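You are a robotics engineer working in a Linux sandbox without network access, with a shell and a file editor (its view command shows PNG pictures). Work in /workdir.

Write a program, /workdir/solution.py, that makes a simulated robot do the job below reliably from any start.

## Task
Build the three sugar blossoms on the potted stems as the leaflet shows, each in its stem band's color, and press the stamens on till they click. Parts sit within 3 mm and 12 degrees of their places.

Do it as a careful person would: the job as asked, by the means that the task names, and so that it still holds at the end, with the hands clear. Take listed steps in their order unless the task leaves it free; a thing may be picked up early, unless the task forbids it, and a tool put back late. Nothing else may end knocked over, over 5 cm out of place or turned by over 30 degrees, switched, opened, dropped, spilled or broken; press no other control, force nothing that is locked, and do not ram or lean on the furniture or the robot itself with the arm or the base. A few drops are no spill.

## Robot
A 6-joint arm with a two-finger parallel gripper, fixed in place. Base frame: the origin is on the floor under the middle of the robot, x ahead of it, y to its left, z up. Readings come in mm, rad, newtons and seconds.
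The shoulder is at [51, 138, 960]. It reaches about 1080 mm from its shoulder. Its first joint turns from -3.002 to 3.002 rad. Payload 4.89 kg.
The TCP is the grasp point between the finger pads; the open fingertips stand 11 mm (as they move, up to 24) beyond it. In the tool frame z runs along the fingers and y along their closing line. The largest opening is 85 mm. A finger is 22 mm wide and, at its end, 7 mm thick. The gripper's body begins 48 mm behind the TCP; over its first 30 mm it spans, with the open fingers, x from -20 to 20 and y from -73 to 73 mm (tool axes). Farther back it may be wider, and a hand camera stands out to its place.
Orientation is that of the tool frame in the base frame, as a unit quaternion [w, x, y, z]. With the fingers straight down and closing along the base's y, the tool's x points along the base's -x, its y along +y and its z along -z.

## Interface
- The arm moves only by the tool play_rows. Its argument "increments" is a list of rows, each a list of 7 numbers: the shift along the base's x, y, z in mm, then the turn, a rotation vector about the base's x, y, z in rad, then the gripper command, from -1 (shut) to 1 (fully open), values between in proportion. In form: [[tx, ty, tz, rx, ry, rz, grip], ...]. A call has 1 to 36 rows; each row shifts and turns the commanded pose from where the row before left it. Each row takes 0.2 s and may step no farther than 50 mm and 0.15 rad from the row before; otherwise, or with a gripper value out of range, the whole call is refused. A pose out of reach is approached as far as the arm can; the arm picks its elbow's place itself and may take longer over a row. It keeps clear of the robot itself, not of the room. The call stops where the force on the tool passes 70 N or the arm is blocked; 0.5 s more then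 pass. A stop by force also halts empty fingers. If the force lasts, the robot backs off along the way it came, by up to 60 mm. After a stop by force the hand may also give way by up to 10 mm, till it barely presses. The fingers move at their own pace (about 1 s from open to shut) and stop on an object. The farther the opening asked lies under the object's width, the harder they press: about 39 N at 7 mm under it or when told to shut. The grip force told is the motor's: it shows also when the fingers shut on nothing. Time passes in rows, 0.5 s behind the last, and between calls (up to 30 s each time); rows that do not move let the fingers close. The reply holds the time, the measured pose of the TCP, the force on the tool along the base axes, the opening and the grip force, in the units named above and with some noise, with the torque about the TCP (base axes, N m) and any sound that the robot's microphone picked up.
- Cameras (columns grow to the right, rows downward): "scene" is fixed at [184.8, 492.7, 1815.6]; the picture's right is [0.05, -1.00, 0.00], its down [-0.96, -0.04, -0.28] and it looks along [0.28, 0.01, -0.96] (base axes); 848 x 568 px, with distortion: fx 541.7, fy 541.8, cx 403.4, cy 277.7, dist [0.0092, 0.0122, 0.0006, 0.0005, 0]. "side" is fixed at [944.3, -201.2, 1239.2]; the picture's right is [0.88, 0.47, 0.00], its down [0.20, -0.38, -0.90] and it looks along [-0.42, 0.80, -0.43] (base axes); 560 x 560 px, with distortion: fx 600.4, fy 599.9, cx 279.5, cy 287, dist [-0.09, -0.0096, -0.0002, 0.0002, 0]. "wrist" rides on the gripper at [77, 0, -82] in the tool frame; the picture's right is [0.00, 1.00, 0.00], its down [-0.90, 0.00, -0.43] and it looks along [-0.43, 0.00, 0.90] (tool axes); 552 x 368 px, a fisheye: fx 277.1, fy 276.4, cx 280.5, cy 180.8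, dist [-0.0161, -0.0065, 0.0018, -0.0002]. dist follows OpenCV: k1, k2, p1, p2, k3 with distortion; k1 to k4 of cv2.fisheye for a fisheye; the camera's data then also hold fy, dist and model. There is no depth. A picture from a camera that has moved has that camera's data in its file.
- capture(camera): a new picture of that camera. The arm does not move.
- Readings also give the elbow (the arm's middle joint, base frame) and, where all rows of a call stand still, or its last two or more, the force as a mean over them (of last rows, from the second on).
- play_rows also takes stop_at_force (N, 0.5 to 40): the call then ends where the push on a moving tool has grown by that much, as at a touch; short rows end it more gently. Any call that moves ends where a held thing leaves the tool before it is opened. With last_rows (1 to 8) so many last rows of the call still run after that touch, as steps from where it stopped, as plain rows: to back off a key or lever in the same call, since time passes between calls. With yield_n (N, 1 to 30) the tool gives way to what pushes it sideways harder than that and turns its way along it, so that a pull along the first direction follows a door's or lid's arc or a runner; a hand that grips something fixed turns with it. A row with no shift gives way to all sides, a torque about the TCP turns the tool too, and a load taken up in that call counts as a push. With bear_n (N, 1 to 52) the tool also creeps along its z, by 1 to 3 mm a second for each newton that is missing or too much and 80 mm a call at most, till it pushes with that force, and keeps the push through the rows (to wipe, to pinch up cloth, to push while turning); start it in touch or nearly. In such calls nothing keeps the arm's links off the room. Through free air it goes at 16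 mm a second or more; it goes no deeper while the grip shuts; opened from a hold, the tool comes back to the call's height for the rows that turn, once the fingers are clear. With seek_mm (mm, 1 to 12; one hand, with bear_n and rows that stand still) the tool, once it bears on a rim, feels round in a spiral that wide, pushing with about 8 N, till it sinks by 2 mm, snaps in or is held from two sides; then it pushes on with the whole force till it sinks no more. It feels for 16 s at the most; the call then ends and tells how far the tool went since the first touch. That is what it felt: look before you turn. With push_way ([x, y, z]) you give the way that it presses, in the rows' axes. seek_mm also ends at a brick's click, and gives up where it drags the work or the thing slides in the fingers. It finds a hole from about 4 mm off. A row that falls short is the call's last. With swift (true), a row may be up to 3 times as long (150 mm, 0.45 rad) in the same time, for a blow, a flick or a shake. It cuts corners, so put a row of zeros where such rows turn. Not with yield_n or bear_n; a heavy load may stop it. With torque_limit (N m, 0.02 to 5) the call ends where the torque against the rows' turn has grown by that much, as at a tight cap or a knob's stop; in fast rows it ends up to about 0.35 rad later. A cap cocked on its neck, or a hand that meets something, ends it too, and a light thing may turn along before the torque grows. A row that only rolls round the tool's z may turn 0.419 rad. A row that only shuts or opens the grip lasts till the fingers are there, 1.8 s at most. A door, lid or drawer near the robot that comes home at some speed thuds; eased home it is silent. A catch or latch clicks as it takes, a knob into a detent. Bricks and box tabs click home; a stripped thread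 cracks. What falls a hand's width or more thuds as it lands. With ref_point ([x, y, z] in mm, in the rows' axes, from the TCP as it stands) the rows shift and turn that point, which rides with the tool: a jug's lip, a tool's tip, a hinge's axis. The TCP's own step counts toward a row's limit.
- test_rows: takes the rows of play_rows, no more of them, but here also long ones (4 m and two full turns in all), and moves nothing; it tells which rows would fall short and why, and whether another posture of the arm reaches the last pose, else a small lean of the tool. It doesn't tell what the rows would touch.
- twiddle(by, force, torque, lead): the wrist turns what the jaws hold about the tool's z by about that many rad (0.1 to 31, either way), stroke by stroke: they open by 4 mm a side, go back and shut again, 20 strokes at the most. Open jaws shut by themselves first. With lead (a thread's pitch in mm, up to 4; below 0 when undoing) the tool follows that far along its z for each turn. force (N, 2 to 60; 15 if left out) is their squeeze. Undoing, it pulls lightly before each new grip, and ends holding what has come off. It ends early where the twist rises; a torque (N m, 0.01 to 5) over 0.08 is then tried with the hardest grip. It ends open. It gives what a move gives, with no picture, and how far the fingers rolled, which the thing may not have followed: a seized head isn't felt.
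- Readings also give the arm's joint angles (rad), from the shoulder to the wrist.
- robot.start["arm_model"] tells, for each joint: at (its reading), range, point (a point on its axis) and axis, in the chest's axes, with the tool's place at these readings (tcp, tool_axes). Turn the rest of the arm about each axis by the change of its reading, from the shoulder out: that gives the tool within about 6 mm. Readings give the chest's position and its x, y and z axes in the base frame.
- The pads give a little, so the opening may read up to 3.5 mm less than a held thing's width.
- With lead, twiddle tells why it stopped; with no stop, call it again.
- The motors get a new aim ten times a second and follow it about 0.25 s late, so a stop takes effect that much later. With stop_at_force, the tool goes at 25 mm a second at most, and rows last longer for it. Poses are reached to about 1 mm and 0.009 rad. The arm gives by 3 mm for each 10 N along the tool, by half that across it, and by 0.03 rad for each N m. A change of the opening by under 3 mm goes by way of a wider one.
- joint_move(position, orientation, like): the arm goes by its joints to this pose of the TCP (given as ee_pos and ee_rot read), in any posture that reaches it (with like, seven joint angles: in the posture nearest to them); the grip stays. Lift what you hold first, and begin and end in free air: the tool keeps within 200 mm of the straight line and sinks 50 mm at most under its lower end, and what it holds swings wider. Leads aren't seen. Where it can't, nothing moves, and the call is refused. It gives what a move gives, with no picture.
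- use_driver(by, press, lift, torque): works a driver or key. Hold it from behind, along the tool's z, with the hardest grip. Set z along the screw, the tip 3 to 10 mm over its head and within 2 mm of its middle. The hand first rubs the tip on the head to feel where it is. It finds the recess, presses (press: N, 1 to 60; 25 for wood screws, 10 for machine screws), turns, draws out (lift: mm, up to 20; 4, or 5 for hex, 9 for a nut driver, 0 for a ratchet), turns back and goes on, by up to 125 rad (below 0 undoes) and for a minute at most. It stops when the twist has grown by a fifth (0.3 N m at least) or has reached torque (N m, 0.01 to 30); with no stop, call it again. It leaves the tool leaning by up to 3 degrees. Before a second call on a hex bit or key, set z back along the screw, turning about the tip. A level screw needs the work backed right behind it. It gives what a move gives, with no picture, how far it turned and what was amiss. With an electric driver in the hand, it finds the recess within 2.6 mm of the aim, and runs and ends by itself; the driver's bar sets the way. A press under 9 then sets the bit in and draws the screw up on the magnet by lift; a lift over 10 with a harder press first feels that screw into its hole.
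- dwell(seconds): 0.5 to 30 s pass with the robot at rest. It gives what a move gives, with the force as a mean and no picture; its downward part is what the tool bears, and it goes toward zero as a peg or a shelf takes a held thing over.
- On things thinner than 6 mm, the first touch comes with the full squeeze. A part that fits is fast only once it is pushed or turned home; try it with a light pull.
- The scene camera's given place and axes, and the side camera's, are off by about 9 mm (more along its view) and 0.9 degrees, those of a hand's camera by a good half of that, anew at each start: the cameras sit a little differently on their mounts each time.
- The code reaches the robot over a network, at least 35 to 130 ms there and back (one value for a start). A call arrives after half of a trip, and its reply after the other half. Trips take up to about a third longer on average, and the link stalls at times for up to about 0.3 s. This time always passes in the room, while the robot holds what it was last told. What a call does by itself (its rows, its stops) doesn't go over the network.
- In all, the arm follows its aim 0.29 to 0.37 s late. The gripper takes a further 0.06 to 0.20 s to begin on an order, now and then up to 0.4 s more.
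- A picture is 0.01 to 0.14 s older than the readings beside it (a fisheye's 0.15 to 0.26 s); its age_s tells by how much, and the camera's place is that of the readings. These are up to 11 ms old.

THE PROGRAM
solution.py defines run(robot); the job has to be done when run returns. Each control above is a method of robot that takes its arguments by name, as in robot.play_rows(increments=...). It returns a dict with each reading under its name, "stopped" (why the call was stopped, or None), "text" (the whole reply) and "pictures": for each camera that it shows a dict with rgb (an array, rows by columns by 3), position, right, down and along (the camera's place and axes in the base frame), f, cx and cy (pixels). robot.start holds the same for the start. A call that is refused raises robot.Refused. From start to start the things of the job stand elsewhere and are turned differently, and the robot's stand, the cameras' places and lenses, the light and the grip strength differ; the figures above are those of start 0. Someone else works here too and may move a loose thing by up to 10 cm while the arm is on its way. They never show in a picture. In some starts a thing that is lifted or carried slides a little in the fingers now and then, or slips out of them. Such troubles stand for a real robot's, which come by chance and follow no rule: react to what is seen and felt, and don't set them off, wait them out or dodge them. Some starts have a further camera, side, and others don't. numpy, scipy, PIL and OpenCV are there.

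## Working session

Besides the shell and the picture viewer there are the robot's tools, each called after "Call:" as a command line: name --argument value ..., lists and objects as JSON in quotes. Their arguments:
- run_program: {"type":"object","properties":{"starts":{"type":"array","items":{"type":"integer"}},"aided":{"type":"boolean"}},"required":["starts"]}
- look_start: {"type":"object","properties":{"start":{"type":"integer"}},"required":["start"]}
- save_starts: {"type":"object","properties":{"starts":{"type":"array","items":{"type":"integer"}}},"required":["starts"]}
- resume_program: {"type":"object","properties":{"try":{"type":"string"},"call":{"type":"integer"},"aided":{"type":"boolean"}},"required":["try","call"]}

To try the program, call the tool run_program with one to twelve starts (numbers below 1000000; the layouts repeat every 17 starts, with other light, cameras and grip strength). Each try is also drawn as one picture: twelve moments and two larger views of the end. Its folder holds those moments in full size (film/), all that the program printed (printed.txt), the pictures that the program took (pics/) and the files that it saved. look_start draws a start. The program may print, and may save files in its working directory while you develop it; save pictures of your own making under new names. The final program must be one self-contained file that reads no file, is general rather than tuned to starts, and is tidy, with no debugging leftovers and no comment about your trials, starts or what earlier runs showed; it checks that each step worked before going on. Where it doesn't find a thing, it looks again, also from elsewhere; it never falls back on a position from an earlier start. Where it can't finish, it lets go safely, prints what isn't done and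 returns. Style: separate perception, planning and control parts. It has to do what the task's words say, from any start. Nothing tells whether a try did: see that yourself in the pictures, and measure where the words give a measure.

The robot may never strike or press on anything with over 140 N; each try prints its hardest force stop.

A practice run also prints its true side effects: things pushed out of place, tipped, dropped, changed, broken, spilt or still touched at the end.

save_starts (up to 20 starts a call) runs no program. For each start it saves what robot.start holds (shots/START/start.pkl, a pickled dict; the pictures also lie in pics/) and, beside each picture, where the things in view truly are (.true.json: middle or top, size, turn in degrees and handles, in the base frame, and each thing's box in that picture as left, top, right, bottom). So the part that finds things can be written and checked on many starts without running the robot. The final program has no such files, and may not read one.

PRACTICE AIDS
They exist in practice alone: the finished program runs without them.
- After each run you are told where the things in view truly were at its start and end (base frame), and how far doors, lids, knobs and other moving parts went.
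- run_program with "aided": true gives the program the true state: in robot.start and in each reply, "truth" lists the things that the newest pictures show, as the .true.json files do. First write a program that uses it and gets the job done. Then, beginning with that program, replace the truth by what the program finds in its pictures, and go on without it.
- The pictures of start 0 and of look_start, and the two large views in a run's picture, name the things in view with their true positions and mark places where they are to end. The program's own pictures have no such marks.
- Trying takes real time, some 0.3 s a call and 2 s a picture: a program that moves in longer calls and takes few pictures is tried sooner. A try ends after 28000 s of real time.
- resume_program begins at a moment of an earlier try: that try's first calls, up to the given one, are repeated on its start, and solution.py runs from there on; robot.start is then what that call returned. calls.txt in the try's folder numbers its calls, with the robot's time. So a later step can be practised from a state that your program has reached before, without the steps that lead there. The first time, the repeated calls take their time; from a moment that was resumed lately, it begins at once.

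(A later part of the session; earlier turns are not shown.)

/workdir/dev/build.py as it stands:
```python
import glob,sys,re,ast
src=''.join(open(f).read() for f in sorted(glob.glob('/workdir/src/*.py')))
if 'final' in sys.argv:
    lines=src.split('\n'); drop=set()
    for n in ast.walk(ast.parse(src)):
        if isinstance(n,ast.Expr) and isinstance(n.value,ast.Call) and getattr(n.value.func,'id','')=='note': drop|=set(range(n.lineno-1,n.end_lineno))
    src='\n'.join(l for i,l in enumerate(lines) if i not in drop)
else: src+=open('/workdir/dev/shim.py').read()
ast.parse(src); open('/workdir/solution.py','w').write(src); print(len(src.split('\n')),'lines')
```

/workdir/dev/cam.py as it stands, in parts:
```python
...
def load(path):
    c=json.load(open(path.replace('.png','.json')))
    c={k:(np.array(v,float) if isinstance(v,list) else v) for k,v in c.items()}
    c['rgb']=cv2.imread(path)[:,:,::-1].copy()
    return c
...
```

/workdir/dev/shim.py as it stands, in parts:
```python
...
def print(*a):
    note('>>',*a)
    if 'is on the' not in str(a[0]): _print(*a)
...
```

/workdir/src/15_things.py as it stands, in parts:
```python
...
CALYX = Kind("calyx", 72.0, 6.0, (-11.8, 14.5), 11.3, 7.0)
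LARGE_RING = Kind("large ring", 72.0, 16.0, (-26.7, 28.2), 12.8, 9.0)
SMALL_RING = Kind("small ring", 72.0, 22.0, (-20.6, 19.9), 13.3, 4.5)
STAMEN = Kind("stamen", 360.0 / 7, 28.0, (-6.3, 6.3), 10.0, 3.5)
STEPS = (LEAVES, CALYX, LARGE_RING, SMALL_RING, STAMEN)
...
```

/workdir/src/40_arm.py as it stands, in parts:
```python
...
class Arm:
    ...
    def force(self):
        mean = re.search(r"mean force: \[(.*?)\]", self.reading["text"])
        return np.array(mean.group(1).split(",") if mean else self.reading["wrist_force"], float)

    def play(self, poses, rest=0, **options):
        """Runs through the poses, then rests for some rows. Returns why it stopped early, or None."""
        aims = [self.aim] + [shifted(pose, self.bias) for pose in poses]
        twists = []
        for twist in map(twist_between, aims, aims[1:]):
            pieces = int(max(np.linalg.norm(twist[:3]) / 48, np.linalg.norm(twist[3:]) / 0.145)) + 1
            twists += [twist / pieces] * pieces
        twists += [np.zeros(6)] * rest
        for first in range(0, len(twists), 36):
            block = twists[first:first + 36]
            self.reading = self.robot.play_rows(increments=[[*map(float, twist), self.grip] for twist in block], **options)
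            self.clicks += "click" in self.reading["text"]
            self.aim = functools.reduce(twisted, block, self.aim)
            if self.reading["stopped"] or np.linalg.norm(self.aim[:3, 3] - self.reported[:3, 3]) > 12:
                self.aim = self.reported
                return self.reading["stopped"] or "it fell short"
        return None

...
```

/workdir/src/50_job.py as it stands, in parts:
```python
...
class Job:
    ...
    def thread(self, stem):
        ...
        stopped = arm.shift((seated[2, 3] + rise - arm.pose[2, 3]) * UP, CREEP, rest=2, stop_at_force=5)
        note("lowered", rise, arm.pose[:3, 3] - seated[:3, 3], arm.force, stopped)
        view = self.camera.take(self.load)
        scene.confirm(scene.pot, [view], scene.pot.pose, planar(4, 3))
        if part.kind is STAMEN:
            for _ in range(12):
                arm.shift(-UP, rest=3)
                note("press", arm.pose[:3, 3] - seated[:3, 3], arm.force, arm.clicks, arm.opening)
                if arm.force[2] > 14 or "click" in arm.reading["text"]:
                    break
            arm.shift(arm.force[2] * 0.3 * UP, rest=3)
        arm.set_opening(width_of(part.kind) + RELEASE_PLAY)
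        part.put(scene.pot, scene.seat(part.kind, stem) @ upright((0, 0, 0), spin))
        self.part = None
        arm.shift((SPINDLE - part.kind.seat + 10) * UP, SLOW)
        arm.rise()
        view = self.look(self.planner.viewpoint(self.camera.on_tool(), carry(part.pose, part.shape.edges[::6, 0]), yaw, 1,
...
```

View /workdir/start0/pics/000_scene.png

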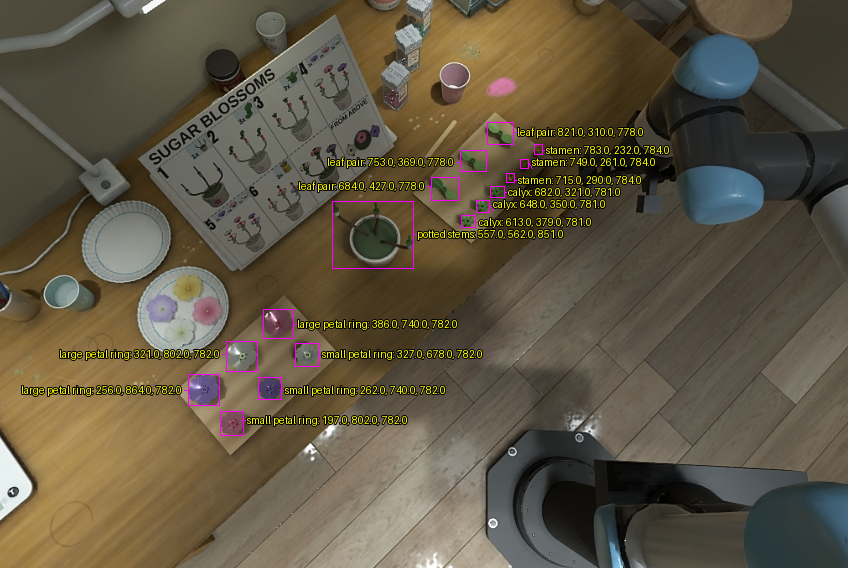

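View /workdir/runs/010_start0/film.png

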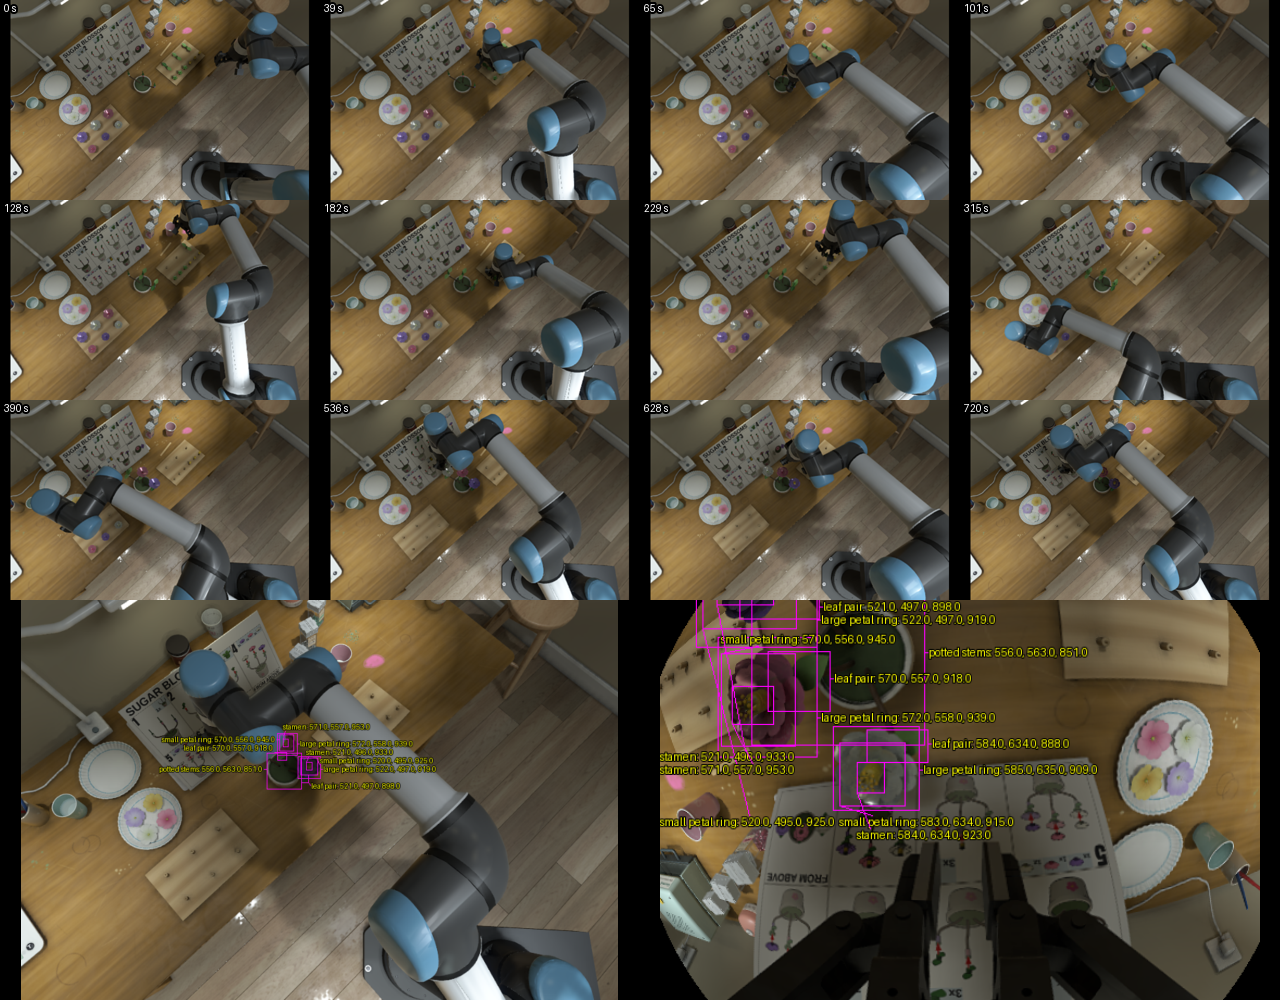

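```bash
cd /workdir; python - <<'E'
import pickle
L=pickle.load(open('runs/010_start0/log.pkl','rb'))
print(L[435][2]['text']); print(L[435][2].keys())
r=L[-1][2]
for t in r['truth']: print(t)
E
ls pics | head; du -sh runs/*
```

```text
time_s: 588.2
ee_pos: [522.2, 496.2, 954.9]
ee_rot: [0.001, -0.343, 0.939, 0.0]
wrist_force: [0.6, -0.4, 2.0]
mean force: [0.09, -0.3, 2.36]
moment: [-0.02, -0.05, -0.02]
grip_width: 12.6
gripper_force: 22.9
joint angles: [0.623, 0.485, 0.0, 1.449, 1.936, 1.573, -0.079]
elbow: [216.2, 121.5, 1333.9]
joints allow a turn about the tool's z of: [3.142, -2.967]
chest position: [0.1, -0.0, 960.0]
chest axes: [[1.0, 0.0, 0.0], [0.0, 1.0, 0.0001], [0.0, -0.0001, 1.0]]
heard: snap
dict_keys(['stopped', 'text', 'time_s', 'ee_pos', 'ee_rot', 'wrist_force', 'mean force', 'moment', 'grip_width', 'gripper_force', 'joint angles', 'elbow', "joints allow a turn about the tool's z of", 'chest position', 'chest axes', 'heard', 'truth', 'pictures'])
{'name': 'potted stems', 'centre': [556.0, 563.0, 851.0], 'size': [164.0, 100.0, 202.0], 'yaw': -115.0, 'tilt': 0, 'foot_top_z': [750.0, 951.0]}
{'name': 'leaf pair', 'centre': [521.0, 497.0, 898.0], 'size': [21.0, 74.0, 6.0], 'yaw': 66.0, 'tilt': 0, 'foot_top_z': [895.0, 901.0]}
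{'name': 'calyx', 'centre': [520.0, 498.0, 907.0], 'size': [28.0, 26.0, 12.0], 'yaw': 29.0, 'tilt': 0, 'foot_top_z': [901.0, 913.0]}
{'name': 'large petal ring', 'centre': [585.0, 635.0, 909.0], 'size': [58.0, 55.0, 14.0], 'yaw': -43.0, 'tilt': 0, 'foot_top_z': [902.0, 916.0]}
{'name': 'small petal ring', 'centre': [583.0, 634.0, 915.0], 'size': [43.0, 41.0, 14.0], 'yaw': -43.0, 'tilt': 0, 'foot_top_z': [908.0, 922.0]}
{'name': 'leaf pair', 'centre': [570.0, 557.0, 918.0], 'size': [21.0, 74.0, 6.0], 'yaw': 65.0, 'tilt': 0, 'foot_top_z': [915.0, 921.0]}
{'name': 'calyx', 'centre': [570.0, 558.0, 927.0], 'size': [28.0, 26.0, 12.0], 'yaw': 29.0, 'tilt': 0, 'foot_top_z': [921.0, 933.0]}
{'name': 'large petal ring', 'centre': [572.0, 558.0, 939.0], 'size': [58.0, 55.0, 14.0], 'yaw': -43.0, 'tilt': 0, 'foot_top_z': [932.0, 946.0]}
{'name': 'small petal ring', 'centre': [570.0, 556.0, 945.0], 'size': [43.0, 41.0, 14.0], 'yaw': -43.0, 'tilt': 0, 'foot_top_z': [938.0, 952.0]}
{'name': 'leaf pair', 'centre': [584.0, 634.0, 888.0], 'size': [21.0, 74.0, 6.0], 'yaw': 67.0, 'tilt': 0, 'foot_top_z': [885.0, 891.0]}
{'name': 'calyx', 'centre': [584.0, 636.0, 897.0], 'size': [28.0, 26.0, 12.0], 'yaw': 29.0, 'tilt': 0, 'foot_top_z': [891.0, 903.0]}
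{'name': 'large petal ring', 'centre': [522.0, 497.0, 919.0], 'size': [58.0, 55.0, 14.0], 'yaw': -43.0, 'tilt': 0, 'foot_top_z': [912.0, 926.0]}
{'name': 'small petal ring', 'centre': [520.0, 495.0, 925.0], 'size': [43.0, 41.0, 14.0], 'yaw': -41.0, 'tilt': 0, 'foot_top_z': [918.0, 932.0]}
{'name': 'stamen', 'centre': [521.0, 496.0, 933.0], 'size': [13.0, 13.0, 18.0], 'yaw': 171.0, 'tilt': 0, 'foot_top_z': [924.0, 942.0]}
{'name': 'stamen', 'centre': [571.0, 557.0, 953.0], 'size': [13.0, 13.0, 18.0], 'yaw': 172.0, 'tilt': 0, 'foot_top_z': [944.0, 962.0]}
{'name': 'stamen', 'centre': [584.0, 634.0, 923.0], 'size': [13.0, 13.0, 18.0], 'yaw': 174.0, 'tilt': 0, 'foot_top_z': [914.0, 932.0]}
1.1M	runs/002_start0
19M	runs/003_start0
15M	runs/004_start0
31M	runs/005_start0
3.1M	runs/006_start0
31M	runs/007_start0
41M	runs/008_start6
37M	runs/009_start4
35M	runs/010_start0
```

```bash
cd /workdir; df -h . | tail -1; python - <<'E'
import re
p='src/40_arm.py'; s=open(p).read()
s=s.replace('self.clicks += "click" in self.reading["text"]','self.clicks += bool(re.search("snap|click", str(self.reading.get("heard"))))')
open(p,'w').write(s)
p='src/50_job.py'; s=open(p).read()
s=s.replace('if arm.force[2] > 14 or "click" in arm.reading["text"]:','if arm.force[2] > 5:')
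open(p,'w').write(s)
p='src/15_things.py'; s=open(p).read()
s=s.replace('72.0, 16.0,','72.0, 16.5,').replace('72.0, 22.0,','72.0, 22.5,').replace('/ 7, 28.0','/ 7, 28.5')
open(p,'w').write(s)
import pickle,json,glob
L=pickle.load(open('runs/010_start0/log.pkl','rb'))
print(L[435][2]['heard'], L[434][2].get('heard'))
for s in (0,1,2,3):
    t=json.load(open(glob.glob(f'shots/{s}/pics/*scene.true.json')[0]))
    t=t if isinstance(t,list) else t['things']
    print([(x['name'][:5],x['yaw']) for x in t])
E
python dev/build.py
```

```text
/dev/vda        252G  1.7G   80G   3% /
snap None
[('potte', -114.0), ('leaf ', -41.0), ('calyx', -41.0), ('large', -44.0), ('small', -44.0), ('leaf ', -41.0), ('calyx', -41.0), ('large', -44.0), ('small', -44.0), ('leaf ', -41.0), ('calyx', -41.0), ('large', -44.0), ('small', -44.0), ('stame', 139.0), ('stame', 139.0), ('stame', 139.0)]
[('potte', 34.0), ('leaf ', -55.0), ('calyx', -55.0), ('large', -47.0), ('small', -47.0), ('leaf ', -55.0), ('calyx', -55.0), ('large', -47.0), ('small', -47.0), ('leaf ', -55.0), ('calyx', -55.0), ('large', -47.0), ('small', -47.0), ('stame', 125.0), ('stame', 125.0), ('stame', 125.0)]
[('potte', 130.0), ('leaf ', -34.0), ('calyx', -34.0), ('large', -41.0), ('small', -41.0), ('leaf ', -34.0), ('calyx', -34.0), ('large', -41.0), ('small', -41.0), ('leaf ', -34.0), ('calyx', -34.0), ('large', -41.0), ('small', -41.0), ('stame', 146.0), ('stame', 146.0), ('stame', 146.0)]
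[('potte', 18.0), ('leaf ', -50.0), ('calyx', -50.0), ('large', -52.0), ('small', -52.0), ('leaf ', -50.0), ('calyx', -50.0), ('large', -52.0), ('small', -52.0), ('leaf ', -50.0), ('calyx', -50.0), ('large', -52.0), ('small', -52.0), ('stame', 130.0), ('stame', 130.0), ('stame', 130.0)]
1343 lines
```

Call:
run_program --starts '[1,2,3,4,5,6,7,8]' --aided true

```text
start 1: the program ran to its end; ended at 719 s after 544 calls; force stops 0; side effects: none; picture: runs/011_start1/film.png
truly, at the start (base frame, mm): potted stems middle [480.0, 554.0, 851.0], turned 34.0 degrees; leaf pair middle [651.0, 367.0, 778.0], turned -55.0 degrees; calyx middle [570.0, 338.0, 781.0], turned -55.0 degrees; large petal ring middle [283.0, 701.0, 782.0], turned -47.0 degrees; small petal ring middle [281.0, 577.0, 782.0], turned -47.0 degrees; leaf pair middle [702.0, 293.0, 778.0], turned -55.0 degrees; calyx middle [596.0, 301.0, 781.0], turned -55.0 degrees; large petal ring middle [344.0, 635.0, 782.0], turned -47.0 degrees; small petal ring middle [159.0, 710.0, 782.0], turned -47.0 degrees; leaf pair middle [754.0, 219.0, 778.0], turned -55.0 degrees; calyx middle [622.0, 264.0, 781.0], turned -55.0 degrees; large petal ring middle [222.0, 768.0, 782.0], turned -47.0 degrees; small petal ring middle [220.0, 643.0, 782.0], turned -47.0 degrees; stamen middle [646.0, 226.0, 784.0], turned 125.0 degrees; stamen middle [672.0, 189.0, 784.0], turned 125.0 degrees; stamen middle [698.0, 153.0, 784.0], turned 125.0 degrees
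truly, at the end (base frame, mm): potted stems middle [479.0, 555.0, 851.0], turned 34.0 degrees; leaf pair middle [544.0, 594.0, 898.0], turned 35.0 degrees; calyx middle [545.0, 594.0, 907.0], turned -111.0 degrees; large petal ring middle [419.0, 510.0, 909.0], turned -38.0 degrees; small petal ring middle [418.0, 509.0, 915.0], turned -38.0 degrees; leaf pair middle [470.0, 569.0, 918.0], turned -35.0 degrees; calyx middle [470.0, 570.0, 927.0], turned -16.0 degrees; large petal ring middle [471.0, 569.0, 939.0], turned -39.0 degrees; small petal ring middle [469.0, 568.0, 945.0], turned -110.0 degrees; leaf pair middle [419.0, 510.0, 888.0], turned 32.0 degrees; calyx middle [418.0, 511.0, 897.0], turned 32.0 degrees; large petal ring middle [545.0, 594.0, 919.0], turned -111.0 degrees; small petal ring middle [543.0, 594.0, 925.0], turned -38.0 degrees; stamen middle [544.0, 594.0, 933.0], turned 163.0 degrees; stamen middle [470.0, 568.0, 953.0], turned 163.0 degrees; stamen middle [418.0, 509.0, 923.0], turned 165.0 degrees
Trying again: the white small ring met the spindle's tip.
real 567 s, cpu 19 s, 115 pictures

start 2: the program ran to its end; ended at 427 s after 293 calls; force stops 0; side effects: none; picture: runs/011_start2/film.png
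truly, at the start (base frame, mm): potted stems middle [533.0, 680.0, 851.0], turned 130.0 degrees; leaf pair middle [587.0, 475.0, 778.0], turned -34.0 degrees; calyx middle [522.0, 419.0, 781.0], turned -34.0 degrees; large petal ring middle [290.0, 815.0, 782.0], turned -41.0 degrees; small petal ring middle [300.0, 691.0, 782.0], turned -41.0 degrees; leaf pair middle [661.0, 425.0, 778.0], turned -34.0 degrees; calyx middle [559.0, 394.0, 781.0], turned -34.0 degrees; large petal ring middle [357.0, 755.0, 782.0], turned -41.0 degrees; small petal ring middle [165.0, 810.0, 782.0], turned -41.0 degrees; leaf pair middle [736.0, 376.0, 778.0], turned -34.0 degrees; calyx middle [597.0, 369.0, 781.0], turned -34.0 degrees; large petal ring middle [222.0, 874.0, 782.0], turned -41.0 degrees; small petal ring middle [233.0, 751.0, 782.0], turned -41.0 degrees; stamen middle [634.0, 343.0, 784.0], turned 146.0 degrees; stamen middle [671.0, 318.0, 784.0], turned 146.0 degrees; stamen middle [708.0, 293.0, 784.0], turned 146.0 degrees
truly, at the end (base frame, mm): potted stems middle [530.0, 684.0, 851.0], turned 121.0 degrees; leaf pair middle [493.0, 750.0, 898.0], turned 115.0 degrees; calyx middle [492.0, 751.0, 907.0], turned 70.0 degrees; large petal ring middle [290.0, 815.0, 782.0], turned -41.0 degrees; small petal ring middle [300.0, 691.0, 782.0], turned -41.0 degrees; leaf pair middle [516.0, 675.0, 918.0], turned 109.0 degrees; calyx middle [517.0, 676.0, 927.0], turned -66.0 degrees; large petal ring middle [470.0, 657.0, 758.0], turned -175.0 degrees; small petal ring middle [165.0, 810.0, 782.0], turned -41.0 degrees; leaf pair middle [573.0, 621.0, 888.0], turned 114.0 degrees; calyx middle [573.0, 622.0, 897.0], turned -33.0 degrees; large petal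 ring middle [494.0, 750.0, 919.0], turned -85.0 degrees; small petal ring middle [233.0, 751.0, 782.0], turned -41.0 degrees; stamen middle [633.0, 343.0, 784.0], turned 146.0 degrees; stamen middle [671.0, 318.0, 784.0], turned 146.0 degrees; stamen middle [708.0, 293.0, 784.0], turned 146.0 degrees
Trying again: the pot is not to be seen.
Trying again: the pot is not to be seen.
Trying again: the pot is not to be seen.
Trying again: the pot is not to be seen.
Trying again: a move was cut short: stopped in row 8: the held thing left the tool; the commanded pose is now the measured one.
Not finished: the pink large ring is not in the hand: 49.8.
real 340 s, cpu 17 s, 81 pictures

start 3: the program ran to its end; ended at 746 s after 564 calls; force stops 0; side effects: none; picture: runs/011_start3/film.png
truly, at the start (base frame, mm): potted stems middle [518.0, 578.0, 851.0], turned 18.0 degrees; leaf pair middle [626.0, 449.0, 778.0], turned -50.0 degrees; calyx middle [548.0, 413.0, 781.0], turned -50.0 degrees; large petal ring middle [271.0, 831.0, 782.0], turned -52.0 degrees; small petal ring middle [259.0, 707.0, 782.0], turned -52.0 degrees; leaf pair middle [684.0, 379.0, 778.0], turned -50.0 degrees; calyx middle [577.0, 378.0, 781.0], turned -50.0 degrees; large petal ring middle [326.0, 760.0, 782.0], turned -52.0 degrees; small petal ring middle [148.0, 849.0, 782.0], turned -52.0 degrees; leaf pair middle [741.0, 310.0, 778.0], turned -50.0 degrees; calyx middle [606.0, 344.0, 781.0], turned -50.0 degrees; large petal ring middle [216.0, 902.0, 782.0], turned -52.0 degrees; small petal ring middle [203.0, 778.0, 782.0], turned -52.0 degrees; stamen middle [633.0, 308.0, 784.0], turned 130.0 degrees; stamen middle [662.0, 274.0, 784.0], turned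 130.0 degrees; stamen middle [691.0, 239.0, 784.0], turned 130.0 degrees
truly, at the end (base frame, mm): potted stems middle [516.0, 578.0, 851.0], turned 21.0 degrees; leaf pair middle [588.0, 602.0, 898.0], turned 25.0 degrees; calyx middle [587.0, 603.0, 907.0], turned 19.0 degrees; large petal ring middle [448.0, 547.0, 909.0], turned -53.0 degrees; small petal ring middle [446.0, 546.0, 915.0], turned -52.0 degrees; leaf pair middle [510.0, 593.0, 918.0], turned 23.0 degrees; calyx middle [509.0, 594.0, 927.0], turned 21.0 degrees; large petal ring middle [511.0, 593.0, 939.0], turned -51.0 degrees; small petal ring middle [509.0, 592.0, 945.0], turned -51.0 degrees; leaf pair middle [447.0, 547.0, 888.0], turned 22.0 degrees; calyx middle [446.0, 548.0, 897.0], turned 21.0 degrees; large petal ring middle [589.0, 602.0, 919.0], turned -51.0 degrees; small petal ring middle [587.0, 602.0, 925.0], turned -54.0 degrees; stamen middle [588.0, 602.0, 933.0], turned 150.0 degrees; stamen middle [510.0, 593.0, 953.0], turned 150.0 degrees; stamen middle [446.0, 546.0, 923.0], turned 149.0 degrees
Trying again: the green leaf pair met the spindle's tip.
Trying again: the purple small ring met the spindle's tip.
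Trying again: the purple small ring met the spindle's tip.
real 623 s, cpu 20 s, 119 pictures

start 4: the program ran to its end; ended at 710 s after 510 calls; force stops 0; side effects: none; picture: runs/011_start4/film.png
truly, at the start (base frame, mm): potted stems middle [471.0, 596.0, 851.0], turned -10.0 degrees; leaf pair middle [543.0, 435.0, 778.0], turned -34.0 degrees; calyx middle [479.0, 378.0, 781.0], turned -34.0 degrees; large petal ring middle [279.0, 776.0, 782.0], turned -48.0 degrees; small petal ring middle [276.0, 652.0, 782.0], turned -48.0 degrees; leaf pair middle [618.0, 385.0, 778.0], turned -34.0 degrees; calyx middle [516.0, 353.0, 781.0], turned -34.0 degrees; large petal ring middle [339.0, 710.0, 782.0], turned -48.0 degrees; small petal ring middle [155.0, 785.0, 782.0], turned -48.0 degrees; leaf pair middle [693.0, 335.0, 778.0], turned -34.0 degrees; calyx middle [553.0, 328.0, 781.0], turned -34.0 degrees; large petal ring middle [218.0, 843.0, 782.0], turned -48.0 degrees; small petal ring middle [215.0, 718.0, 782.0], turned -48.0 degrees; stamen middle [590.0, 302.0, 784.0], turned 146.0 degrees; stamen middle [628.0, 278.0, 784.0], turned 146.0 degrees; stamen middle [665.0, 253.0, 784.0], turned 146.0 degrees
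truly, at the end (base frame, mm): potted stems middle [471.0, 596.0, 851.0], turned -9.0 degrees; leaf pair middle [545.0, 580.0, 898.0], turned -9.0 degrees; calyx middle [545.0, 581.0, 907.0], turned -9.0 degrees; large petal ring middle [397.0, 605.0, 909.0], turned -82.0 degrees; small petal ring middle [394.0, 604.0, 915.0], turned -83.0 degrees; leaf pair middle [473.0, 612.0, 918.0], turned -10.0 degrees; calyx middle [474.0, 613.0, 927.0], turned -10.0 degrees; large petal ring middle [475.0, 611.0, 939.0], turned -82.0 degrees; small petal ring middle [473.0, 611.0, 945.0], turned -82.0 degrees; leaf pair middle [396.0, 605.0, 888.0], turned -9.0 degrees; calyx middle [396.0, 606.0, 897.0], turned -9.0 degrees; large petal ring middle [547.0, 580.0, 919.0], turned -82.0 degrees; small petal ring middle [544.0, 579.0, 925.0], turned -82.0 degrees; stamen middle [545.0, 580.0, 933.0], turned 175.0 degrees; stamen middle [473.0, 612.0, 953.0], turned 170.0 degrees; stamen middle [395.0, 605.0, 923.0], turned 170.0 degrees
real 546 s, cpu 19 s, 113 pictures

start 5: the program ran to its end; ended at 27 s after 16 calls; force stops 0; side effects: none; picture: runs/011_start5/film.png
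truly, at the start (base frame, mm): potted stems middle [613.0, 706.0, 851.0], turned 109.0 degrees; leaf pair middle [737.0, 573.0, 778.0], turned -47.0 degrees; calyx middle [662.0, 533.0, 781.0], turned -47.0 degrees; large petal ring middle [404.0, 875.0, 782.0], turned -45.0 degrees; small petal ring middle [407.0, 751.0, 782.0], turned -45.0 degrees; leaf pair middle [799.0, 507.0, 778.0], turned -47.0 degrees; calyx middle [692.0, 500.0, 781.0], turned -47.0 degrees; large petal ring middle [468.0, 811.0, 782.0], turned -45.0 degrees; small petal ring middle [279.0, 878.0, 782.0], turned -45.0 degrees; leaf pair middle [860.0, 441.0, 778.0], turned -47.0 degrees; calyx middle [723.0, 467.0, 781.0], turned -47.0 degrees; large petal ring middle [340.0, 938.0, 782.0], turned -45.0 degrees; small petal ring middle [343.0, 814.0, 782.0], turned -45.0 degrees; stamen middle [753.0, 433.0, 784.0], turned 133.0 degrees; stamen middle [783.0, 400.0, 784.0], turned 133.0 degrees; stamen middle [814.0, 367.0, 784.0], turned 133.0 degrees
truly, at the end (base frame, mm): potted stems middle [613.0, 706.0, 851.0], turned 109.0 degrees; leaf pair middle [737.0, 573.0, 778.0], turned -47.0 degrees; calyx middle [662.0, 533.0, 781.0], turned -47.0 degrees; large petal ring middle [404.0, 875.0, 782.0], turned -45.0 degrees; small petal ring middle [407.0, 751.0, 782.0], turned -45.0 degrees; leaf pair middle [799.0, 507.0, 778.0], turned -47.0 degrees; calyx middle [692.0, 500.0, 781.0], turned -47.0 degrees; large petal ring middle [468.0, 811.0, 782.0], turned -45.0 degrees; small petal ring middle [279.0, 878.0, 782.0], turned -45.0 degrees; leaf pair middle [860.0, 441.0, 778.0], turned -47.0 degrees; calyx middle [723.0, 467.0, 781.0], turned -47.0 degrees; large petal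 ring middle [340.0, 938.0, 782.0], turned -45.0 degrees; small petal ring middle [343.0, 814.0, 782.0], turned -45.0 degrees; stamen middle [753.0, 433.0, 784.0], turned 133.0 degrees; stamen middle [783.0, 400.0, 784.0], turned 133.0 degrees; stamen middle [814.0, 367.0, 784.0], turned 133.0 degrees
Trying again: no grip suits the green leaf pair.
Trying again: no grip suits the green leaf pair.
Trying again: no grip suits the green leaf pair.
Trying again: no grip suits the green leaf pair.
Trying again: no grip suits the green leaf pair.
Trying again: no grip suits the green leaf pair.
Not finished: the green leaf pair could not be put on.
real 27 s, cpu 4 s, 8 pictures

start 6: the program ran to its end; ended at 145 s after 95 calls; force stops 0; side effects: none; picture: runs/011_start6/film.png
truly, at the start (base frame, mm): potted stems middle [530.0, 706.0, 851.0], turned -121.0 degrees; leaf pair middle [648.0, 629.0, 778.0], turned -48.0 degrees; calyx middle [572.0, 590.0, 781.0], turned -48.0 degrees; large petal ring middle [363.0, 887.0, 782.0], turned -51.0 degrees; small petal ring middle [353.0, 764.0, 782.0], turned -51.0 degrees; leaf pair middle [709.0, 562.0, 778.0], turned -48.0 degrees; calyx middle [602.0, 556.0, 781.0], turned -48.0 degrees; large petal ring middle [419.0, 818.0, 782.0], turned -51.0 degrees; small petal ring middle [239.0, 903.0, 782.0], turned -51.0 degrees; leaf pair middle [769.0, 496.0, 778.0], turned -48.0 degrees; calyx middle [632.0, 523.0, 781.0], turned -48.0 degrees; large petal ring middle [306.0, 957.0, 782.0], turned -51.0 degrees; small petal ring middle [296.0, 833.0, 782.0], turned -51.0 degrees; stamen middle [662.0, 489.0, 784.0], turned 132.0 degrees; stamen middle [692.0, 456.0, 784.0], turned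 132.0 degrees; stamen middle [723.0, 423.0, 784.0], turned 132.0 degrees
truly, at the end (base frame, mm): potted stems middle [530.0, 706.0, 851.0], turned -122.0 degrees; leaf pair middle [486.0, 644.0, 898.0], turned -121.0 degrees; calyx middle [572.0, 590.0, 781.0], turned -48.0 degrees; large petal ring middle [363.0, 887.0, 782.0], turned -51.0 degrees; small petal ring middle [353.0, 764.0, 782.0], turned -51.0 degrees; leaf pair middle [543.0, 697.0, 918.0], turned 58.0 degrees; calyx middle [602.0, 556.0, 781.0], turned -48.0 degrees; large petal ring middle [419.0, 818.0, 782.0], turned -51.0 degrees; small petal ring middle [239.0, 903.0, 782.0], turned -51.0 degrees; leaf pair middle [769.0, 496.0, 778.0], turned -48.0 degrees; calyx middle [632.0, 523.0, 781.0], turned -48.0 degrees; large petal ring middle [306.0, 957.0, 782.0], turned -51.0 degrees; small petal ring middle [296.0, 833.0, 782.0], turned -51.0 degrees; stamen middle [662.0, 489.0, 784.0], turned 132.0 degrees; stamen middle [692.0, 456.0, 784.0], turned 132.0 degrees; stamen middle [723.0, 423.0, 784.0], turned 132.0 degrees
Trying again: the green leaf pair met the spindle's tip.
Trying again: no grip suits the green leaf pair.
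Trying again: no grip suits the green leaf pair.
Trying again: no grip suits the green leaf pair.
Trying again: no grip suits the green leaf pair.
Trying again: no grip suits the green leaf pair.
Trying again: no grip suits the green leaf pair.
Not finished: the green leaf pair could not be put on.
real 110 s, cpu 6 s, 24 pictures

start 7: the program ran to its end; ended at 720 s after 528 calls; force stops 0; side effects: none; picture: runs/011_start7/film.png
truly, at the start (base frame, mm): potted stems middle [509.0, 693.0, 851.0], turned 47.0 degrees; leaf pair middle [569.0, 575.0, 778.0], turned -39.0 degrees; calyx middle [500.0, 524.0, 781.0], turned -39.0 degrees; large petal ring middle [317.0, 888.0, 782.0], turned -44.0 degrees; small petal ring middle [321.0, 764.0, 782.0], turned -44.0 degrees; leaf pair middle [639.0, 519.0, 778.0], turned -39.0 degrees; calyx middle [535.0, 496.0, 781.0], turned -39.0 degrees; large petal ring middle [381.0, 825.0, 782.0], turned -44.0 degrees; small petal ring middle [193.0, 889.0, 782.0], turned -44.0 degrees; leaf pair middle [710.0, 463.0, 778.0], turned -39.0 degrees; calyx middle [570.0, 468.0, 781.0], turned -39.0 degrees; large petal ring middle [252.0, 951.0, 782.0], turned -44.0 degrees; small petal ring middle [257.0, 826.0, 782.0], turned -44.0 degrees; stamen middle [605.0, 439.0, 784.0], turned 141.0 degrees; stamen middle [640.0, 411.0, 784.0], turned 141.0 degrees; stamen middle [675.0, 383.0, 784.0], turned 141.0 degrees
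truly, at the end (base frame, mm): potted stems middle [509.0, 693.0, 851.0], turned 49.0 degrees; leaf pair middle [563.0, 747.0, 898.0], turned -129.0 degrees; calyx middle [564.0, 747.0, 907.0], turned -93.0 degrees; large petal ring middle [463.0, 635.0, 909.0], turned -24.0 degrees; small petal ring middle [462.0, 633.0, 915.0], turned -24.0 degrees; leaf pair middle [498.0, 704.0, 918.0], turned 49.0 degrees; calyx middle [497.0, 705.0, 927.0], turned 49.0 degrees; large petal ring middle [498.0, 705.0, 939.0], turned -24.0 degrees; small petal ring middle [497.0, 704.0, 945.0], turned -96.0 degrees; leaf pair middle [463.0, 634.0, 888.0], turned 48.0 degrees; calyx middle [461.0, 635.0, 897.0], turned 48.0 degrees; large petal ring middle [563.0, 748.0, 919.0], turned -96.0 degrees; small petal ring middle [562.0, 747.0, 925.0], turned -96.0 degrees; stamen middle [563.0, 748.0, 933.0], turned 178.0 degrees; stamen middle [497.0, 704.0, 953.0], turned 177.0 degrees; stamen middle [462.0, 634.0, 923.0], turned 177.0 degrees
real 562 s, cpu 19 s, 113 pictures

start 8: the program ran to its end; ended at 712 s after 504 calls; force stops 0; side effects: none; picture: runs/011_start8/film.png
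truly, at the start (base frame, mm): potted stems middle [544.0, 577.0, 851.0], turned 125.0 degrees; leaf pair middle [633.0, 402.0, 778.0], turned -44.0 degrees; calyx middle [560.0, 358.0, 781.0], turned -44.0 degrees; large petal ring middle [272.0, 711.0, 782.0], turned -47.0 degrees; small petal ring middle [270.0, 587.0, 782.0], turned -47.0 degrees; leaf pair middle [698.0, 340.0, 778.0], turned -44.0 degrees; calyx middle [592.0, 327.0, 781.0], turned -44.0 degrees; large petal ring middle [333.0, 645.0, 782.0], turned -47.0 degrees; small petal ring middle [147.0, 719.0, 782.0], turned -47.0 degrees; leaf pair middle [763.0, 278.0, 778.0], turned -44.0 degrees; calyx middle [625.0, 296.0, 781.0], turned -44.0 degrees; large petal ring middle [210.0, 777.0, 782.0], turned -47.0 degrees; small petal ring middle [209.0, 653.0, 782.0], turned -47.0 degrees; stamen middle [656.0, 264.0, 784.0], turned 136.0 degrees; stamen middle [689.0, 232.0, 784.0], turned 136.0 degrees; stamen middle [721.0, 201.0, 784.0], turned 136.0 degrees
truly, at the end (base frame, mm): potted stems middle [543.0, 576.0, 851.0], turned 125.0 degrees; leaf pair middle [502.0, 640.0, 898.0], turned 126.0 degrees; calyx middle [501.0, 641.0, 907.0], turned 53.0 degrees; large petal ring middle [589.0, 515.0, 909.0], turned -162.0 degrees; small petal ring middle [589.0, 517.0, 915.0], turned -90.0 degrees; leaf pair middle [529.0, 567.0, 918.0], turned 125.0 degrees; calyx middle [530.0, 568.0, 927.0], turned -19.0 degrees; large petal ring middle [531.0, 567.0, 939.0], turned -91.0 degrees; small petal ring middle [529.0, 567.0, 945.0], turned -90.0 degrees; leaf pair middle [589.0, 516.0, 888.0], turned 125.0 degrees; calyx middle [589.0, 518.0, 897.0], turned -18.0 degrees; large petal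 ring middle [504.0, 640.0, 919.0], turned -91.0 degrees; small petal ring middle [502.0, 641.0, 925.0], turned -91.0 degrees; stamen middle [502.0, 641.0, 933.0], turned 151.0 degrees; stamen middle [530.0, 567.0, 953.0], turned 151.0 degrees; stamen middle [589.0, 516.0, 923.0], turned 153.0 degrees
real 586 s, cpu 20 s, 113 pictures
```

```bash
cd /workdir; grep -h '!!' runs/011_start*/notes.txt | grep -v "heard: snap" | head -40; echo; sed -n 1,200p runs/011_start2/notes.txt | cut -c1-200
```

```text
289 t423 !! play_rows ['heard: thud', 'stopped in row 8: the held thing left the tool; the commanded pose is now the measured one'] [435.9, 599.3, 1022.8] 49.80
274 t388 !! play_rows ["stopped in row 9: the force on the tool changed by as much as was asked; the commanded pose now lies on the row's line, as far along as the tool got"] [498.8, 703.6, 960.1] 54.80
132 t211 !! play_rows ["stopped in row 13: the force on the tool changed by as much as was asked; the commanded pose now lies on the row's line, as far along as the tool got"] [504.4, 641.9, 930.7] 25.70

0 t0 spot 0.72 [530.85 686.1  750.  ]
16 t27 mount [ 0.29  0.59  8.49  0.3   4.7  -1.21]
16 t27 discover pot 0.46 [534.85 682.1  750.  ] 130.00
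16 t27 confirm pot edge 0.22 2184.28 colour 0.50 1.00 [536.15 682.66 749.47] 130.11
16 t27 discover board of greens 0.54 [637.35 390.1  750.  ] -34.00
16 t27 confirm board of greens edge 0.34 407.26 colour 0.60 1.00 [638.37 389.3  749.2 ] -33.73
16 t27 discover board of petals 0.84 [259.85 786.1  750.  ] -40.00
16 t27 confirm board of petals edge 0.41 494.83 colour 0.84 1.00 [261.35 782.65 749.57] -41.50
16 t27 bands ('purple', 'pink', 'white') ['purple', 'white', 'pink', 'pink', 'purple', 'white']
16 t27 grip cost 2.17
18 t34 confirm board of greens edge 0.38 413.34 colour 0.67 1.00 [638.36 390.   749.22] -33.80
18 t34 pick green leaf pair yaw -33.80 pitch 0.00
22 t38 part green leaf pair edge 0.50 272.68 colour 0.75 1.00 moved [-0.1   0.75  0.98] 0.00 [0.5  0.19 0.19 0.17 0.18 0.17 0.17 0.2  0.2 ]
27 t45 gripped 73.70 11.60 [-0.07  0.03  0.19] [-0.32 -0.26  0.25]
33 t56 confirm pot edge 0.28 387.27 colour 0.60 0.43 [536.06 681.92 749.49] 129.90
33 t56 held green leaf pair edge 0.23 296.19 colour 0.66 1.00 [-0.04  0.33 -0.12  0.99  1.26  0.32]
33 t56 spindle 0 edge 0.41 151.45 moved [ 0.01 -0.01  0.32] [0.07 0.09 0.17]
38 t63 probe [ 0.01 -0.12 -2.48] [-0.16  0.01  0.06]
39 t64 probe [-0.09  0.08 -3.48] [ 0.03 -0.08  0.26]
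40 t66 probe [ 0.01 -0.02 -4.38] [-0.14  0.1  -0.11]
41 t67 probe [ 0.01  0.18 -6.58] [-0.06 -0.17 -0.19]
42 t71 lowered 0.80 [-0.39  0.18  1.52] [-0.3  -0.08  2.19] None
43 t71 confirm pot edge 0.18 328.38 colour 0.57 0.63 [536.22 681.8  749.51] 129.84
48 t77 confirm pot edge 0.25 356.95 colour 0.69 0.68 [536.13 682.69 749.53] 130.10
48 t77 part green leaf pair edge 0.43 113.94 colour 0.81 0.95 moved [-0.    0.28 -0.09] 0.06 [0.43 0.17 0.12 0.11 0.11 0.11 0.11 0.12 0.43]
48 t77 >> The green leaf pair is on the purple stem.
48 t77 grip cost 2.11
50 t83 confirm board of greens edge 0.38 365.05 colour 0.66 1.00 [638.22 390.2  749.23] -33.80
50 t83 pick green leaf pair yaw -33.80 pitch 0.00
54 t88 part green leaf pair edge 0.45 272.13 colour 0.74 1.00 moved [0.07 0.54 1.09] 0.07 [0.45 0.19 0.19 0.18 0.18 0.18 0.18 0.19 0.19]
60 t95 gripped 73.60 12.50 [0.13 0.17 0.26] [0.47 0.41 0.02]
66 t107 confirm pot edge 0.18 828.64 colour 0.62 0.83 [536.34 682.48 749.74] 130.19
66 t107 held green leaf pair edge 0.29 290.16 colour 0.68 1.00 [-0.24  0.41 -0.19  0.15  1.03  0.79]
66 t107 spindle 1 edge 0.31 177.08 moved [ 0.29 -0.51  0.62] [0.06 0.07 0.15]
72 t114 probe [-0.83 -0.48 -2.35] [-0.14  0.47  0.04]
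73 t116 probe [-0.73 -0.38 -3.25] [ 0.01  0.17 -0.04]
74 t117 probe [-0.53 -0.48 -5.15] [0.27 0.34 0.21]
75 t119 probe [-0.53 -0.18 -6.15] [0.3  0.55 0.27]
76 t122 lowered 0.80 [-0.53 -0.08  0.85] [-0.3   0.14  0.73] None
77 t122 confirm pot edge 0.17 490.48 colour 0.52 0.75 [534.9  684.03 749.75] 129.86
82 t129 confirm pot edge 0.24 509.49 colour 0.64 0.84 [536.55 682.26 749.82] 130.18
82 t129 part green leaf pair edge 0.32 124.60 colour 0.61 0.95 moved [0.08 0.02 0.09] 0.79 [0.32 0.13 0.12 0.14 0.15 0.13 0.12 0.11 0.12]
82 t129 >> The green leaf pair is on the pink stem.
82 t129 grip cost 2.12
84 t135 confirm board of greens edge 0.40 170.03 colour 0.63 0.64 [638.25 390.73 749.24] -33.80
84 t135 pick green leaf pair yaw -33.80 pitch 0.00
88 t139 part green leaf pair edge 0.46 272.73 colour 0.78 1.00 moved [-0.04  0.42  1.49] 0.20 [0.46 0.18 0.18 0.18 0.18 0.18 0.17 0.18 0.17]
92 t145 gripped 73.70 12.10 [ 0.   -0.17  0.32] [ 0.58 -0.29 -0.  ]
98 t156 confirm pot edge 0.21 956.30 colour 0.54 0.92 [536.23 682.42 749.98] 130.13
98 t156 held green leaf pair edge 0.35 296.30 colour 0.64 1.00 [ 0.03  0.39 -0.07  0.66  1.63  0.52]
98 t156 spindle 2 edge 0.37 143.75 moved [ 0.24 -0.32 -0.02] [0.07 0.08 0.18]
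103 t163 probe [-0.58  0.04 -2.46] [ 0.1  -0.02  0.3 ]
104 t165 probe [-0.68 -0.16 -3.36] [-0.24 -0.09 -0.04]
105 t166 probe [-0.48  0.04 -4.76] [0.2  0.02 0.27]
106 t168 probe [-0.48 -0.06 -6.96] [0.18 0.15 0.07]
107 t172 lowered 0.80 [-0.48 -0.36  1.94] [0.85 0.76 0.36] None
108 t172 confirm pot edge 0.08 258.14 colour 0.27 0.30 [540.06 679.15 749.97] 129.58
113 t178 confirm pot edge 0.25 603.04 colour 0.61 0.91 [536.53 682.45 750.03] 129.81
113 t178 part green leaf pair edge 0.39 111.09 colour 0.80 0.95 moved [-0.18 -0.37  0.09] 0.65 [0.39 0.39 0.13 0.13 0.14 0.15 0.14 0.13 0.14]
113 t178 >> The green leaf pair is on the white stem.
113 t178 grip cost 0.71
115 t183 confirm board of greens edge 0.33 202.81 colour 0.60 0.91 [638.29 389.92 749.24] -33.95
115 t183 pick green calyx yaw 2.05 pitch 0.00
119 t188 part green calyx edge 0.47 232.37 colour 0.83 1.00 moved [-0.29  0.36  1.32] 0.29 [0.47 0.47 0.47 0.16 0.47 0.47]
124 t194 gripped 25.80 13.60 [ 0.11 -0.04  0.04] [-0.64 -0.29 -0.42]
130 t204 confirm pot edge 0.22 676.23 colour 0.62 0.44 [535.61 681.97 750.19] 129.65
130 t204 held green calyx edge 0.12 249.89 colour 0.07 1.00 [-1.92  0.21 -0.01  0.67  4.45 -0.15]
130 t204 spindle 0 edge 0.27 119.82 moved [ 0.04 -0.19  0.02] [0.07 0.1  0.22]
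134 t209 probe [ 0.18 -0.21 -1.35] [ 0.    0.04 -0.11]
135 t211 probe [ 0.18 -0.41 -3.35] [-0.03 -0.2  -0.08]
136 t212 probe [ 0.28 -0.31 -4.35] [-0.38  0.12 -0.11]
137 t214 probe [-0.52 -0.11 -7.15] [ 0.04 -0.11 -0.28]
138 t217 lowered 0.80 [-0.22 -0.21  1.35] [0.12 0.08 1.8 ] None
139 t217 confirm pot edge 0.13 497.31 colour 0.58 0.51 [536.33 681.94 750.28] 130.02
144 t224 confirm pot edge 0.24 542.99 colour 0.71 0.63 [536.09 681.93 750.35] 129.89
144 t224 part green calyx edge 0.36 93.63 colour 0.71 0.93 moved [-0.26  0.2  -0.06] -0.86 [0.36 0.36 0.15 0.16 0.36 0.36]
144 t224 >> The green calyx is on the purple stem.
144 t224 grip cost 0.50
146 t228 confirm board of greens edge 0.35 150.46 colour 0.60 1.00 [638.24 389.94 749.25] -33.94
146 t228 pick green calyx yaw 2.06 pitch 0.00
150 t232 part green calyx edge 0.46 233.23 colour 0.84 1.00 moved [-0.11  0.61  1.07] 0.09 [0.46 0.46 0.15 0.15 0.15 0.46]
154 t238 gripped 26.10 15.30 [ 0.   -0.37  0.  ] [ 0.53 -0.15 -0.79]
160 t246 confirm pot edge 0.22 1410.66 colour 0.59 0.94 [535.49 682.62 750.6 ] 129.85
160 t246 held green calyx edge 0.16 256.22 colour 0.13 1.00 [-2.03  0.21 -0.04  0.62  4.02 -0.38]
160 t246 spindle 1 edge 0.27 125.31 moved [-0.14  0.07 -0.11] [0.09 0.07 0.2 ]
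164 t251 probe [-0.   -0.38 -2.15] [-0.02  0.04  0.08]
165 t253 probe [-0.1  -0.28 -3.05] [-0.1   0.07  0.05]
166 t254 probe [ 0.2  -0.58 -4.95] [-0.19 -0.08 -0.12]
167 t256 probe [ 0.2  -0.18 -7.05] [ 0.11 -0.13 -0.17]
168 t259 lowered 0.80 [-0.   -0.08  0.95] [ 0.32 -0.17  0.43] None
169 t259 confirm pot edge 0.22 680.87 colour 0.60 0.73 [535.36 683.03 750.8 ] 129.67
174 t265 confirm pot edge 0.26 687.94 colour 0.72 0.78 [535.51 682.23 750.91] 129.83
174 t265 part green calyx edge 0.36 104.40 colour 0.64 0.93 moved [-0.07 -0.35  0.11] -0.40 [0.36 0.36 0.17 0.17 0.17 0.36]
174 t265 >> The green calyx is on the pink stem.
174 t265 grip cost 0.37
176 t269 confirm board of greens edge 0.39 92.37 colour 0.58 1.00 [638.48 390.06 749.25] -33.96
176 t269 pick green calyx yaw 2.04 pitch 0.00
180 t273 part green calyx edge 0.46 233.67 colour 0.81 1.00 moved [-0.27  0.64  1.05] 0.11 [0.46 0.46 0.46 0.16 0.16 0.46]
184 t279 gripped 26.30 15.00 [-0.12  0.   -0.01] [-0.17  0.6  -0.68]
190 t286 confirm pot edge 0.27 1326.88 colour 0.65 0.86 [535.4  682.59 751.16] 129.89
190 t286 held green calyx edge 0.08 254.18 colour 0.11 1.00 [-0.75  0.3   0.    0.21 -1.12  0.18]
190 t286 spindle 2 edge 0.30 105.22 moved [-0.08  0.07 -0.03] [0.1  0.08 0.23]
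196 t294 probe [-0.3   0.03 -1.25] [ 0.09  0.21 -0.36]
197 t296 probe [-0.1  -0.17 -3.95] [-0.04  0.36 -0.01]
198 t297 probe [-0.2  -0.27 -4.85] [-0.17  0.05 -0.16]
199 t299 probe [ 0.1   0.03 -6.65] [-0.31 -0.13 -0.09]
200 t302 lowered 0.80 [-0.2  -0.27  0.85] [0.09 0.11 0.12] None
201 t302 confirm pot edge 0.24 708.14 colour 0.66 0.64 [535.85 682.73 751.34] 129.91
206 t309 confirm pot edge 0.28 777.96 colour 0.82 0.66 [535.48 682.42 751.46] 129.84
206 t309 part green calyx edge 0.38 93.85 colour 0.66 0.93 moved [-0.   -0.14  0.02] 0.21 [0.38 0.38 0.17 0.17 0.14 0.38]
206 t309 >> The green calyx is on the white stem.
206 t309 grip cost 0.11
208 t313 confirm board of petals edge 0.46 379.74 colour 0.89 0.83 [261.57 781.54 749.58] -41.58
208 t313 pick purple large ring yaw -257.58 pitch 0.00
212 t317 part purple large ring edge 0.49 296.23 colour 0.90 1.00 moved [-0.14  0.26  0.78] 0.13 [0.49 0.49 0.23 0.25 0.25 0.49]
216 t324 gripped 54.70 11.80 [-0.06 -0.1  -0.08] [ 0.32 -0.49  0.12]
222 t332 confirm pot edge 0.23 1466.48 colour 0.58 0.84 [535.05 681.86 751.38] 129.92
222 t332 held purple large ring edge 0.22 290.22 colour 0.36 1.00 [-0.31 -0.01  0.07  0.24  0.32  0.1 ]
222 t332 spindle 0 edge 0.21 88.26 moved [ 0.28  0.16 -0.29] [0.1  0.13 0.23]
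227 t339 probe [ 0.03  0.15 -2.11] [-0.02  0.03  0.13]
228 t340 probe [ 0.13  0.15 -3.21] [-0.02  0.    0.15]
229 t342 probe [-0.07 -0.05 -5.21] [0.05 0.07 0.25]
230 t343 probe [ 0.03 -0.05 -5.91] [ 0.09 -0.02  0.19]
231 t346 lowered 0.80 [-0.37 -0.15  0.69] [0.02 0.21 2.04] None
232 t346 confirm pot edge 0.22 748.14 colour 0.50 0.70 [535.33 682.15 751.41] 130.02
237 t352 confirm pot edge 0.26 720.84 colour 0.57 0.77 [535.34 681.73 751.39] 130.08
237 t352 part purple large ring edge 0.47 137.14 colour 0.89 1.00 moved [-0.13 -0.19  0.37] -0.14 [0.47 0.47 0.22 0.22 0.21 0.47]
237 t352 >> The purple large ring is on the purple stem.
237 t352 grip cost 0.23
239 t354 confirm board of petals edge 0.45 355.55 colour 0.87 1.00 [261.06 781.89 749.59] -41.55
239 t354 pick pink large ring yaw 66.45 pitch 0.00
243 t358 part pink large ring edge 0.42 292.12 colour 0.80 1.00 moved [0.18 0.51 1.36] -0.22 [0.42 0.42 0.16 0.17 0.17 0.42]
248 t365 gripped 54.80 12.80 [ 0.1  -0.06  0.26] [-0.05  0.17 -0.28]
254 t373 confirm pot edge 0.05 1591.64 colour 0.34 0.85 [531.16 680.26 751.39] 128.94
254 t373 discover pot 0.42 [530.34 685.73 751.39] 120.00
254 t373 confirm pot edge 0.10 1602.91 colour 0.45 0.84 [526.77 682.28 751.43] 116.39
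258 t380 confirm pot edge 0.07 241.95 colour 0.35 0.21 [532.42 685.23 751.39] 127.36
258 t380 discover pot 0.15 [592.84 751.73 751.39] 179.00
258 t380 >> Trying again: the pot is not to be seen.
262 t384 confirm pot edge 0.05 1585.05 colour 0.33 0.85 [531.19 679.84 751.4 ] 129.09
262 t384 discover pot 0.42 [531.84 685.73 751.39] 121.00
262 t384 confirm pot edge 0.11 1573.76 colour 0.51 0.82 [532.83 685.57 751.5 ] 121.32
266 t391 confirm pot edge 0.06 271.19 colour 0.31 0.24 [531.97 678.52 751.39] 127.55
266 t391 discover pot 0.14 [592.84 760.73 751.39] -174.00
266 t391 >> Trying again: the pot is not to be seen.
270 t395 confirm pot edge 0.05 1571.85 colour 0.29 0.84 [535.85 682.31 751.39] 126.82
270 t395 discover pot 0.42 [531.84 685.73 751.39] 121.00
270 t395 confirm pot edge 0.11 1574.12 colour 0.52 0.82 [533.   685.59 751.41] 121.34
274 t402 confirm pot edge 0.06 279.41 colour 0.26 0.23 [531.95 678.29 751.4 ] 128.03
274 t402 discover pot 0.15 [591.34 760.73 751.39] -174.00
274 t402 >> Trying again: the pot is not to be seen.
278 t406 confirm pot edge 0.05 1588.25 colour 0.35 0.85 [531.17 680.01 751.4 ] 128.68
278 t406 discover pot 0.42 [531.84 685.73 751.39] 121.00
278 t406 confirm pot edge 0.11 1577.78 colour 0.51 0.82 [532.67 685.47 751.53] 121.38
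282 t412 confirm pot edge 0.05 274.78 colour 0.25 0.26 [531.82 677.99 751.4 ] 127.45
282 t412 discover pot 0.15 [591.34 760.73 751.39] -174.00
282 t412 >> Trying again: the pot is not to be seen.
286 t417 confirm pot edge 0.05 1571.31 colour 0.30 0.83 [536.1  682.11 751.39] 126.94
286 t417 discover pot 0.42 [531.84 685.73 751.39] 121.00
286 t417 confirm pot edge 0.11 1579.95 colour 0.51 0.82 [532.88 685.4  751.48] 121.32
289 t423 !! play_rows ['heard: thud', 'stopped in row 8: the held thing left the tool; the commanded pose is now the measured one'] [435.9, 599.3, 1022.8] 49.80
289 t423 >> Trying again: a move was cut short: stopped in row 8: the held thing left the tool; the commanded pose is now the measured one.
293 t427 >> Not finished: the pink large ring is not in the hand: 49.8.
```

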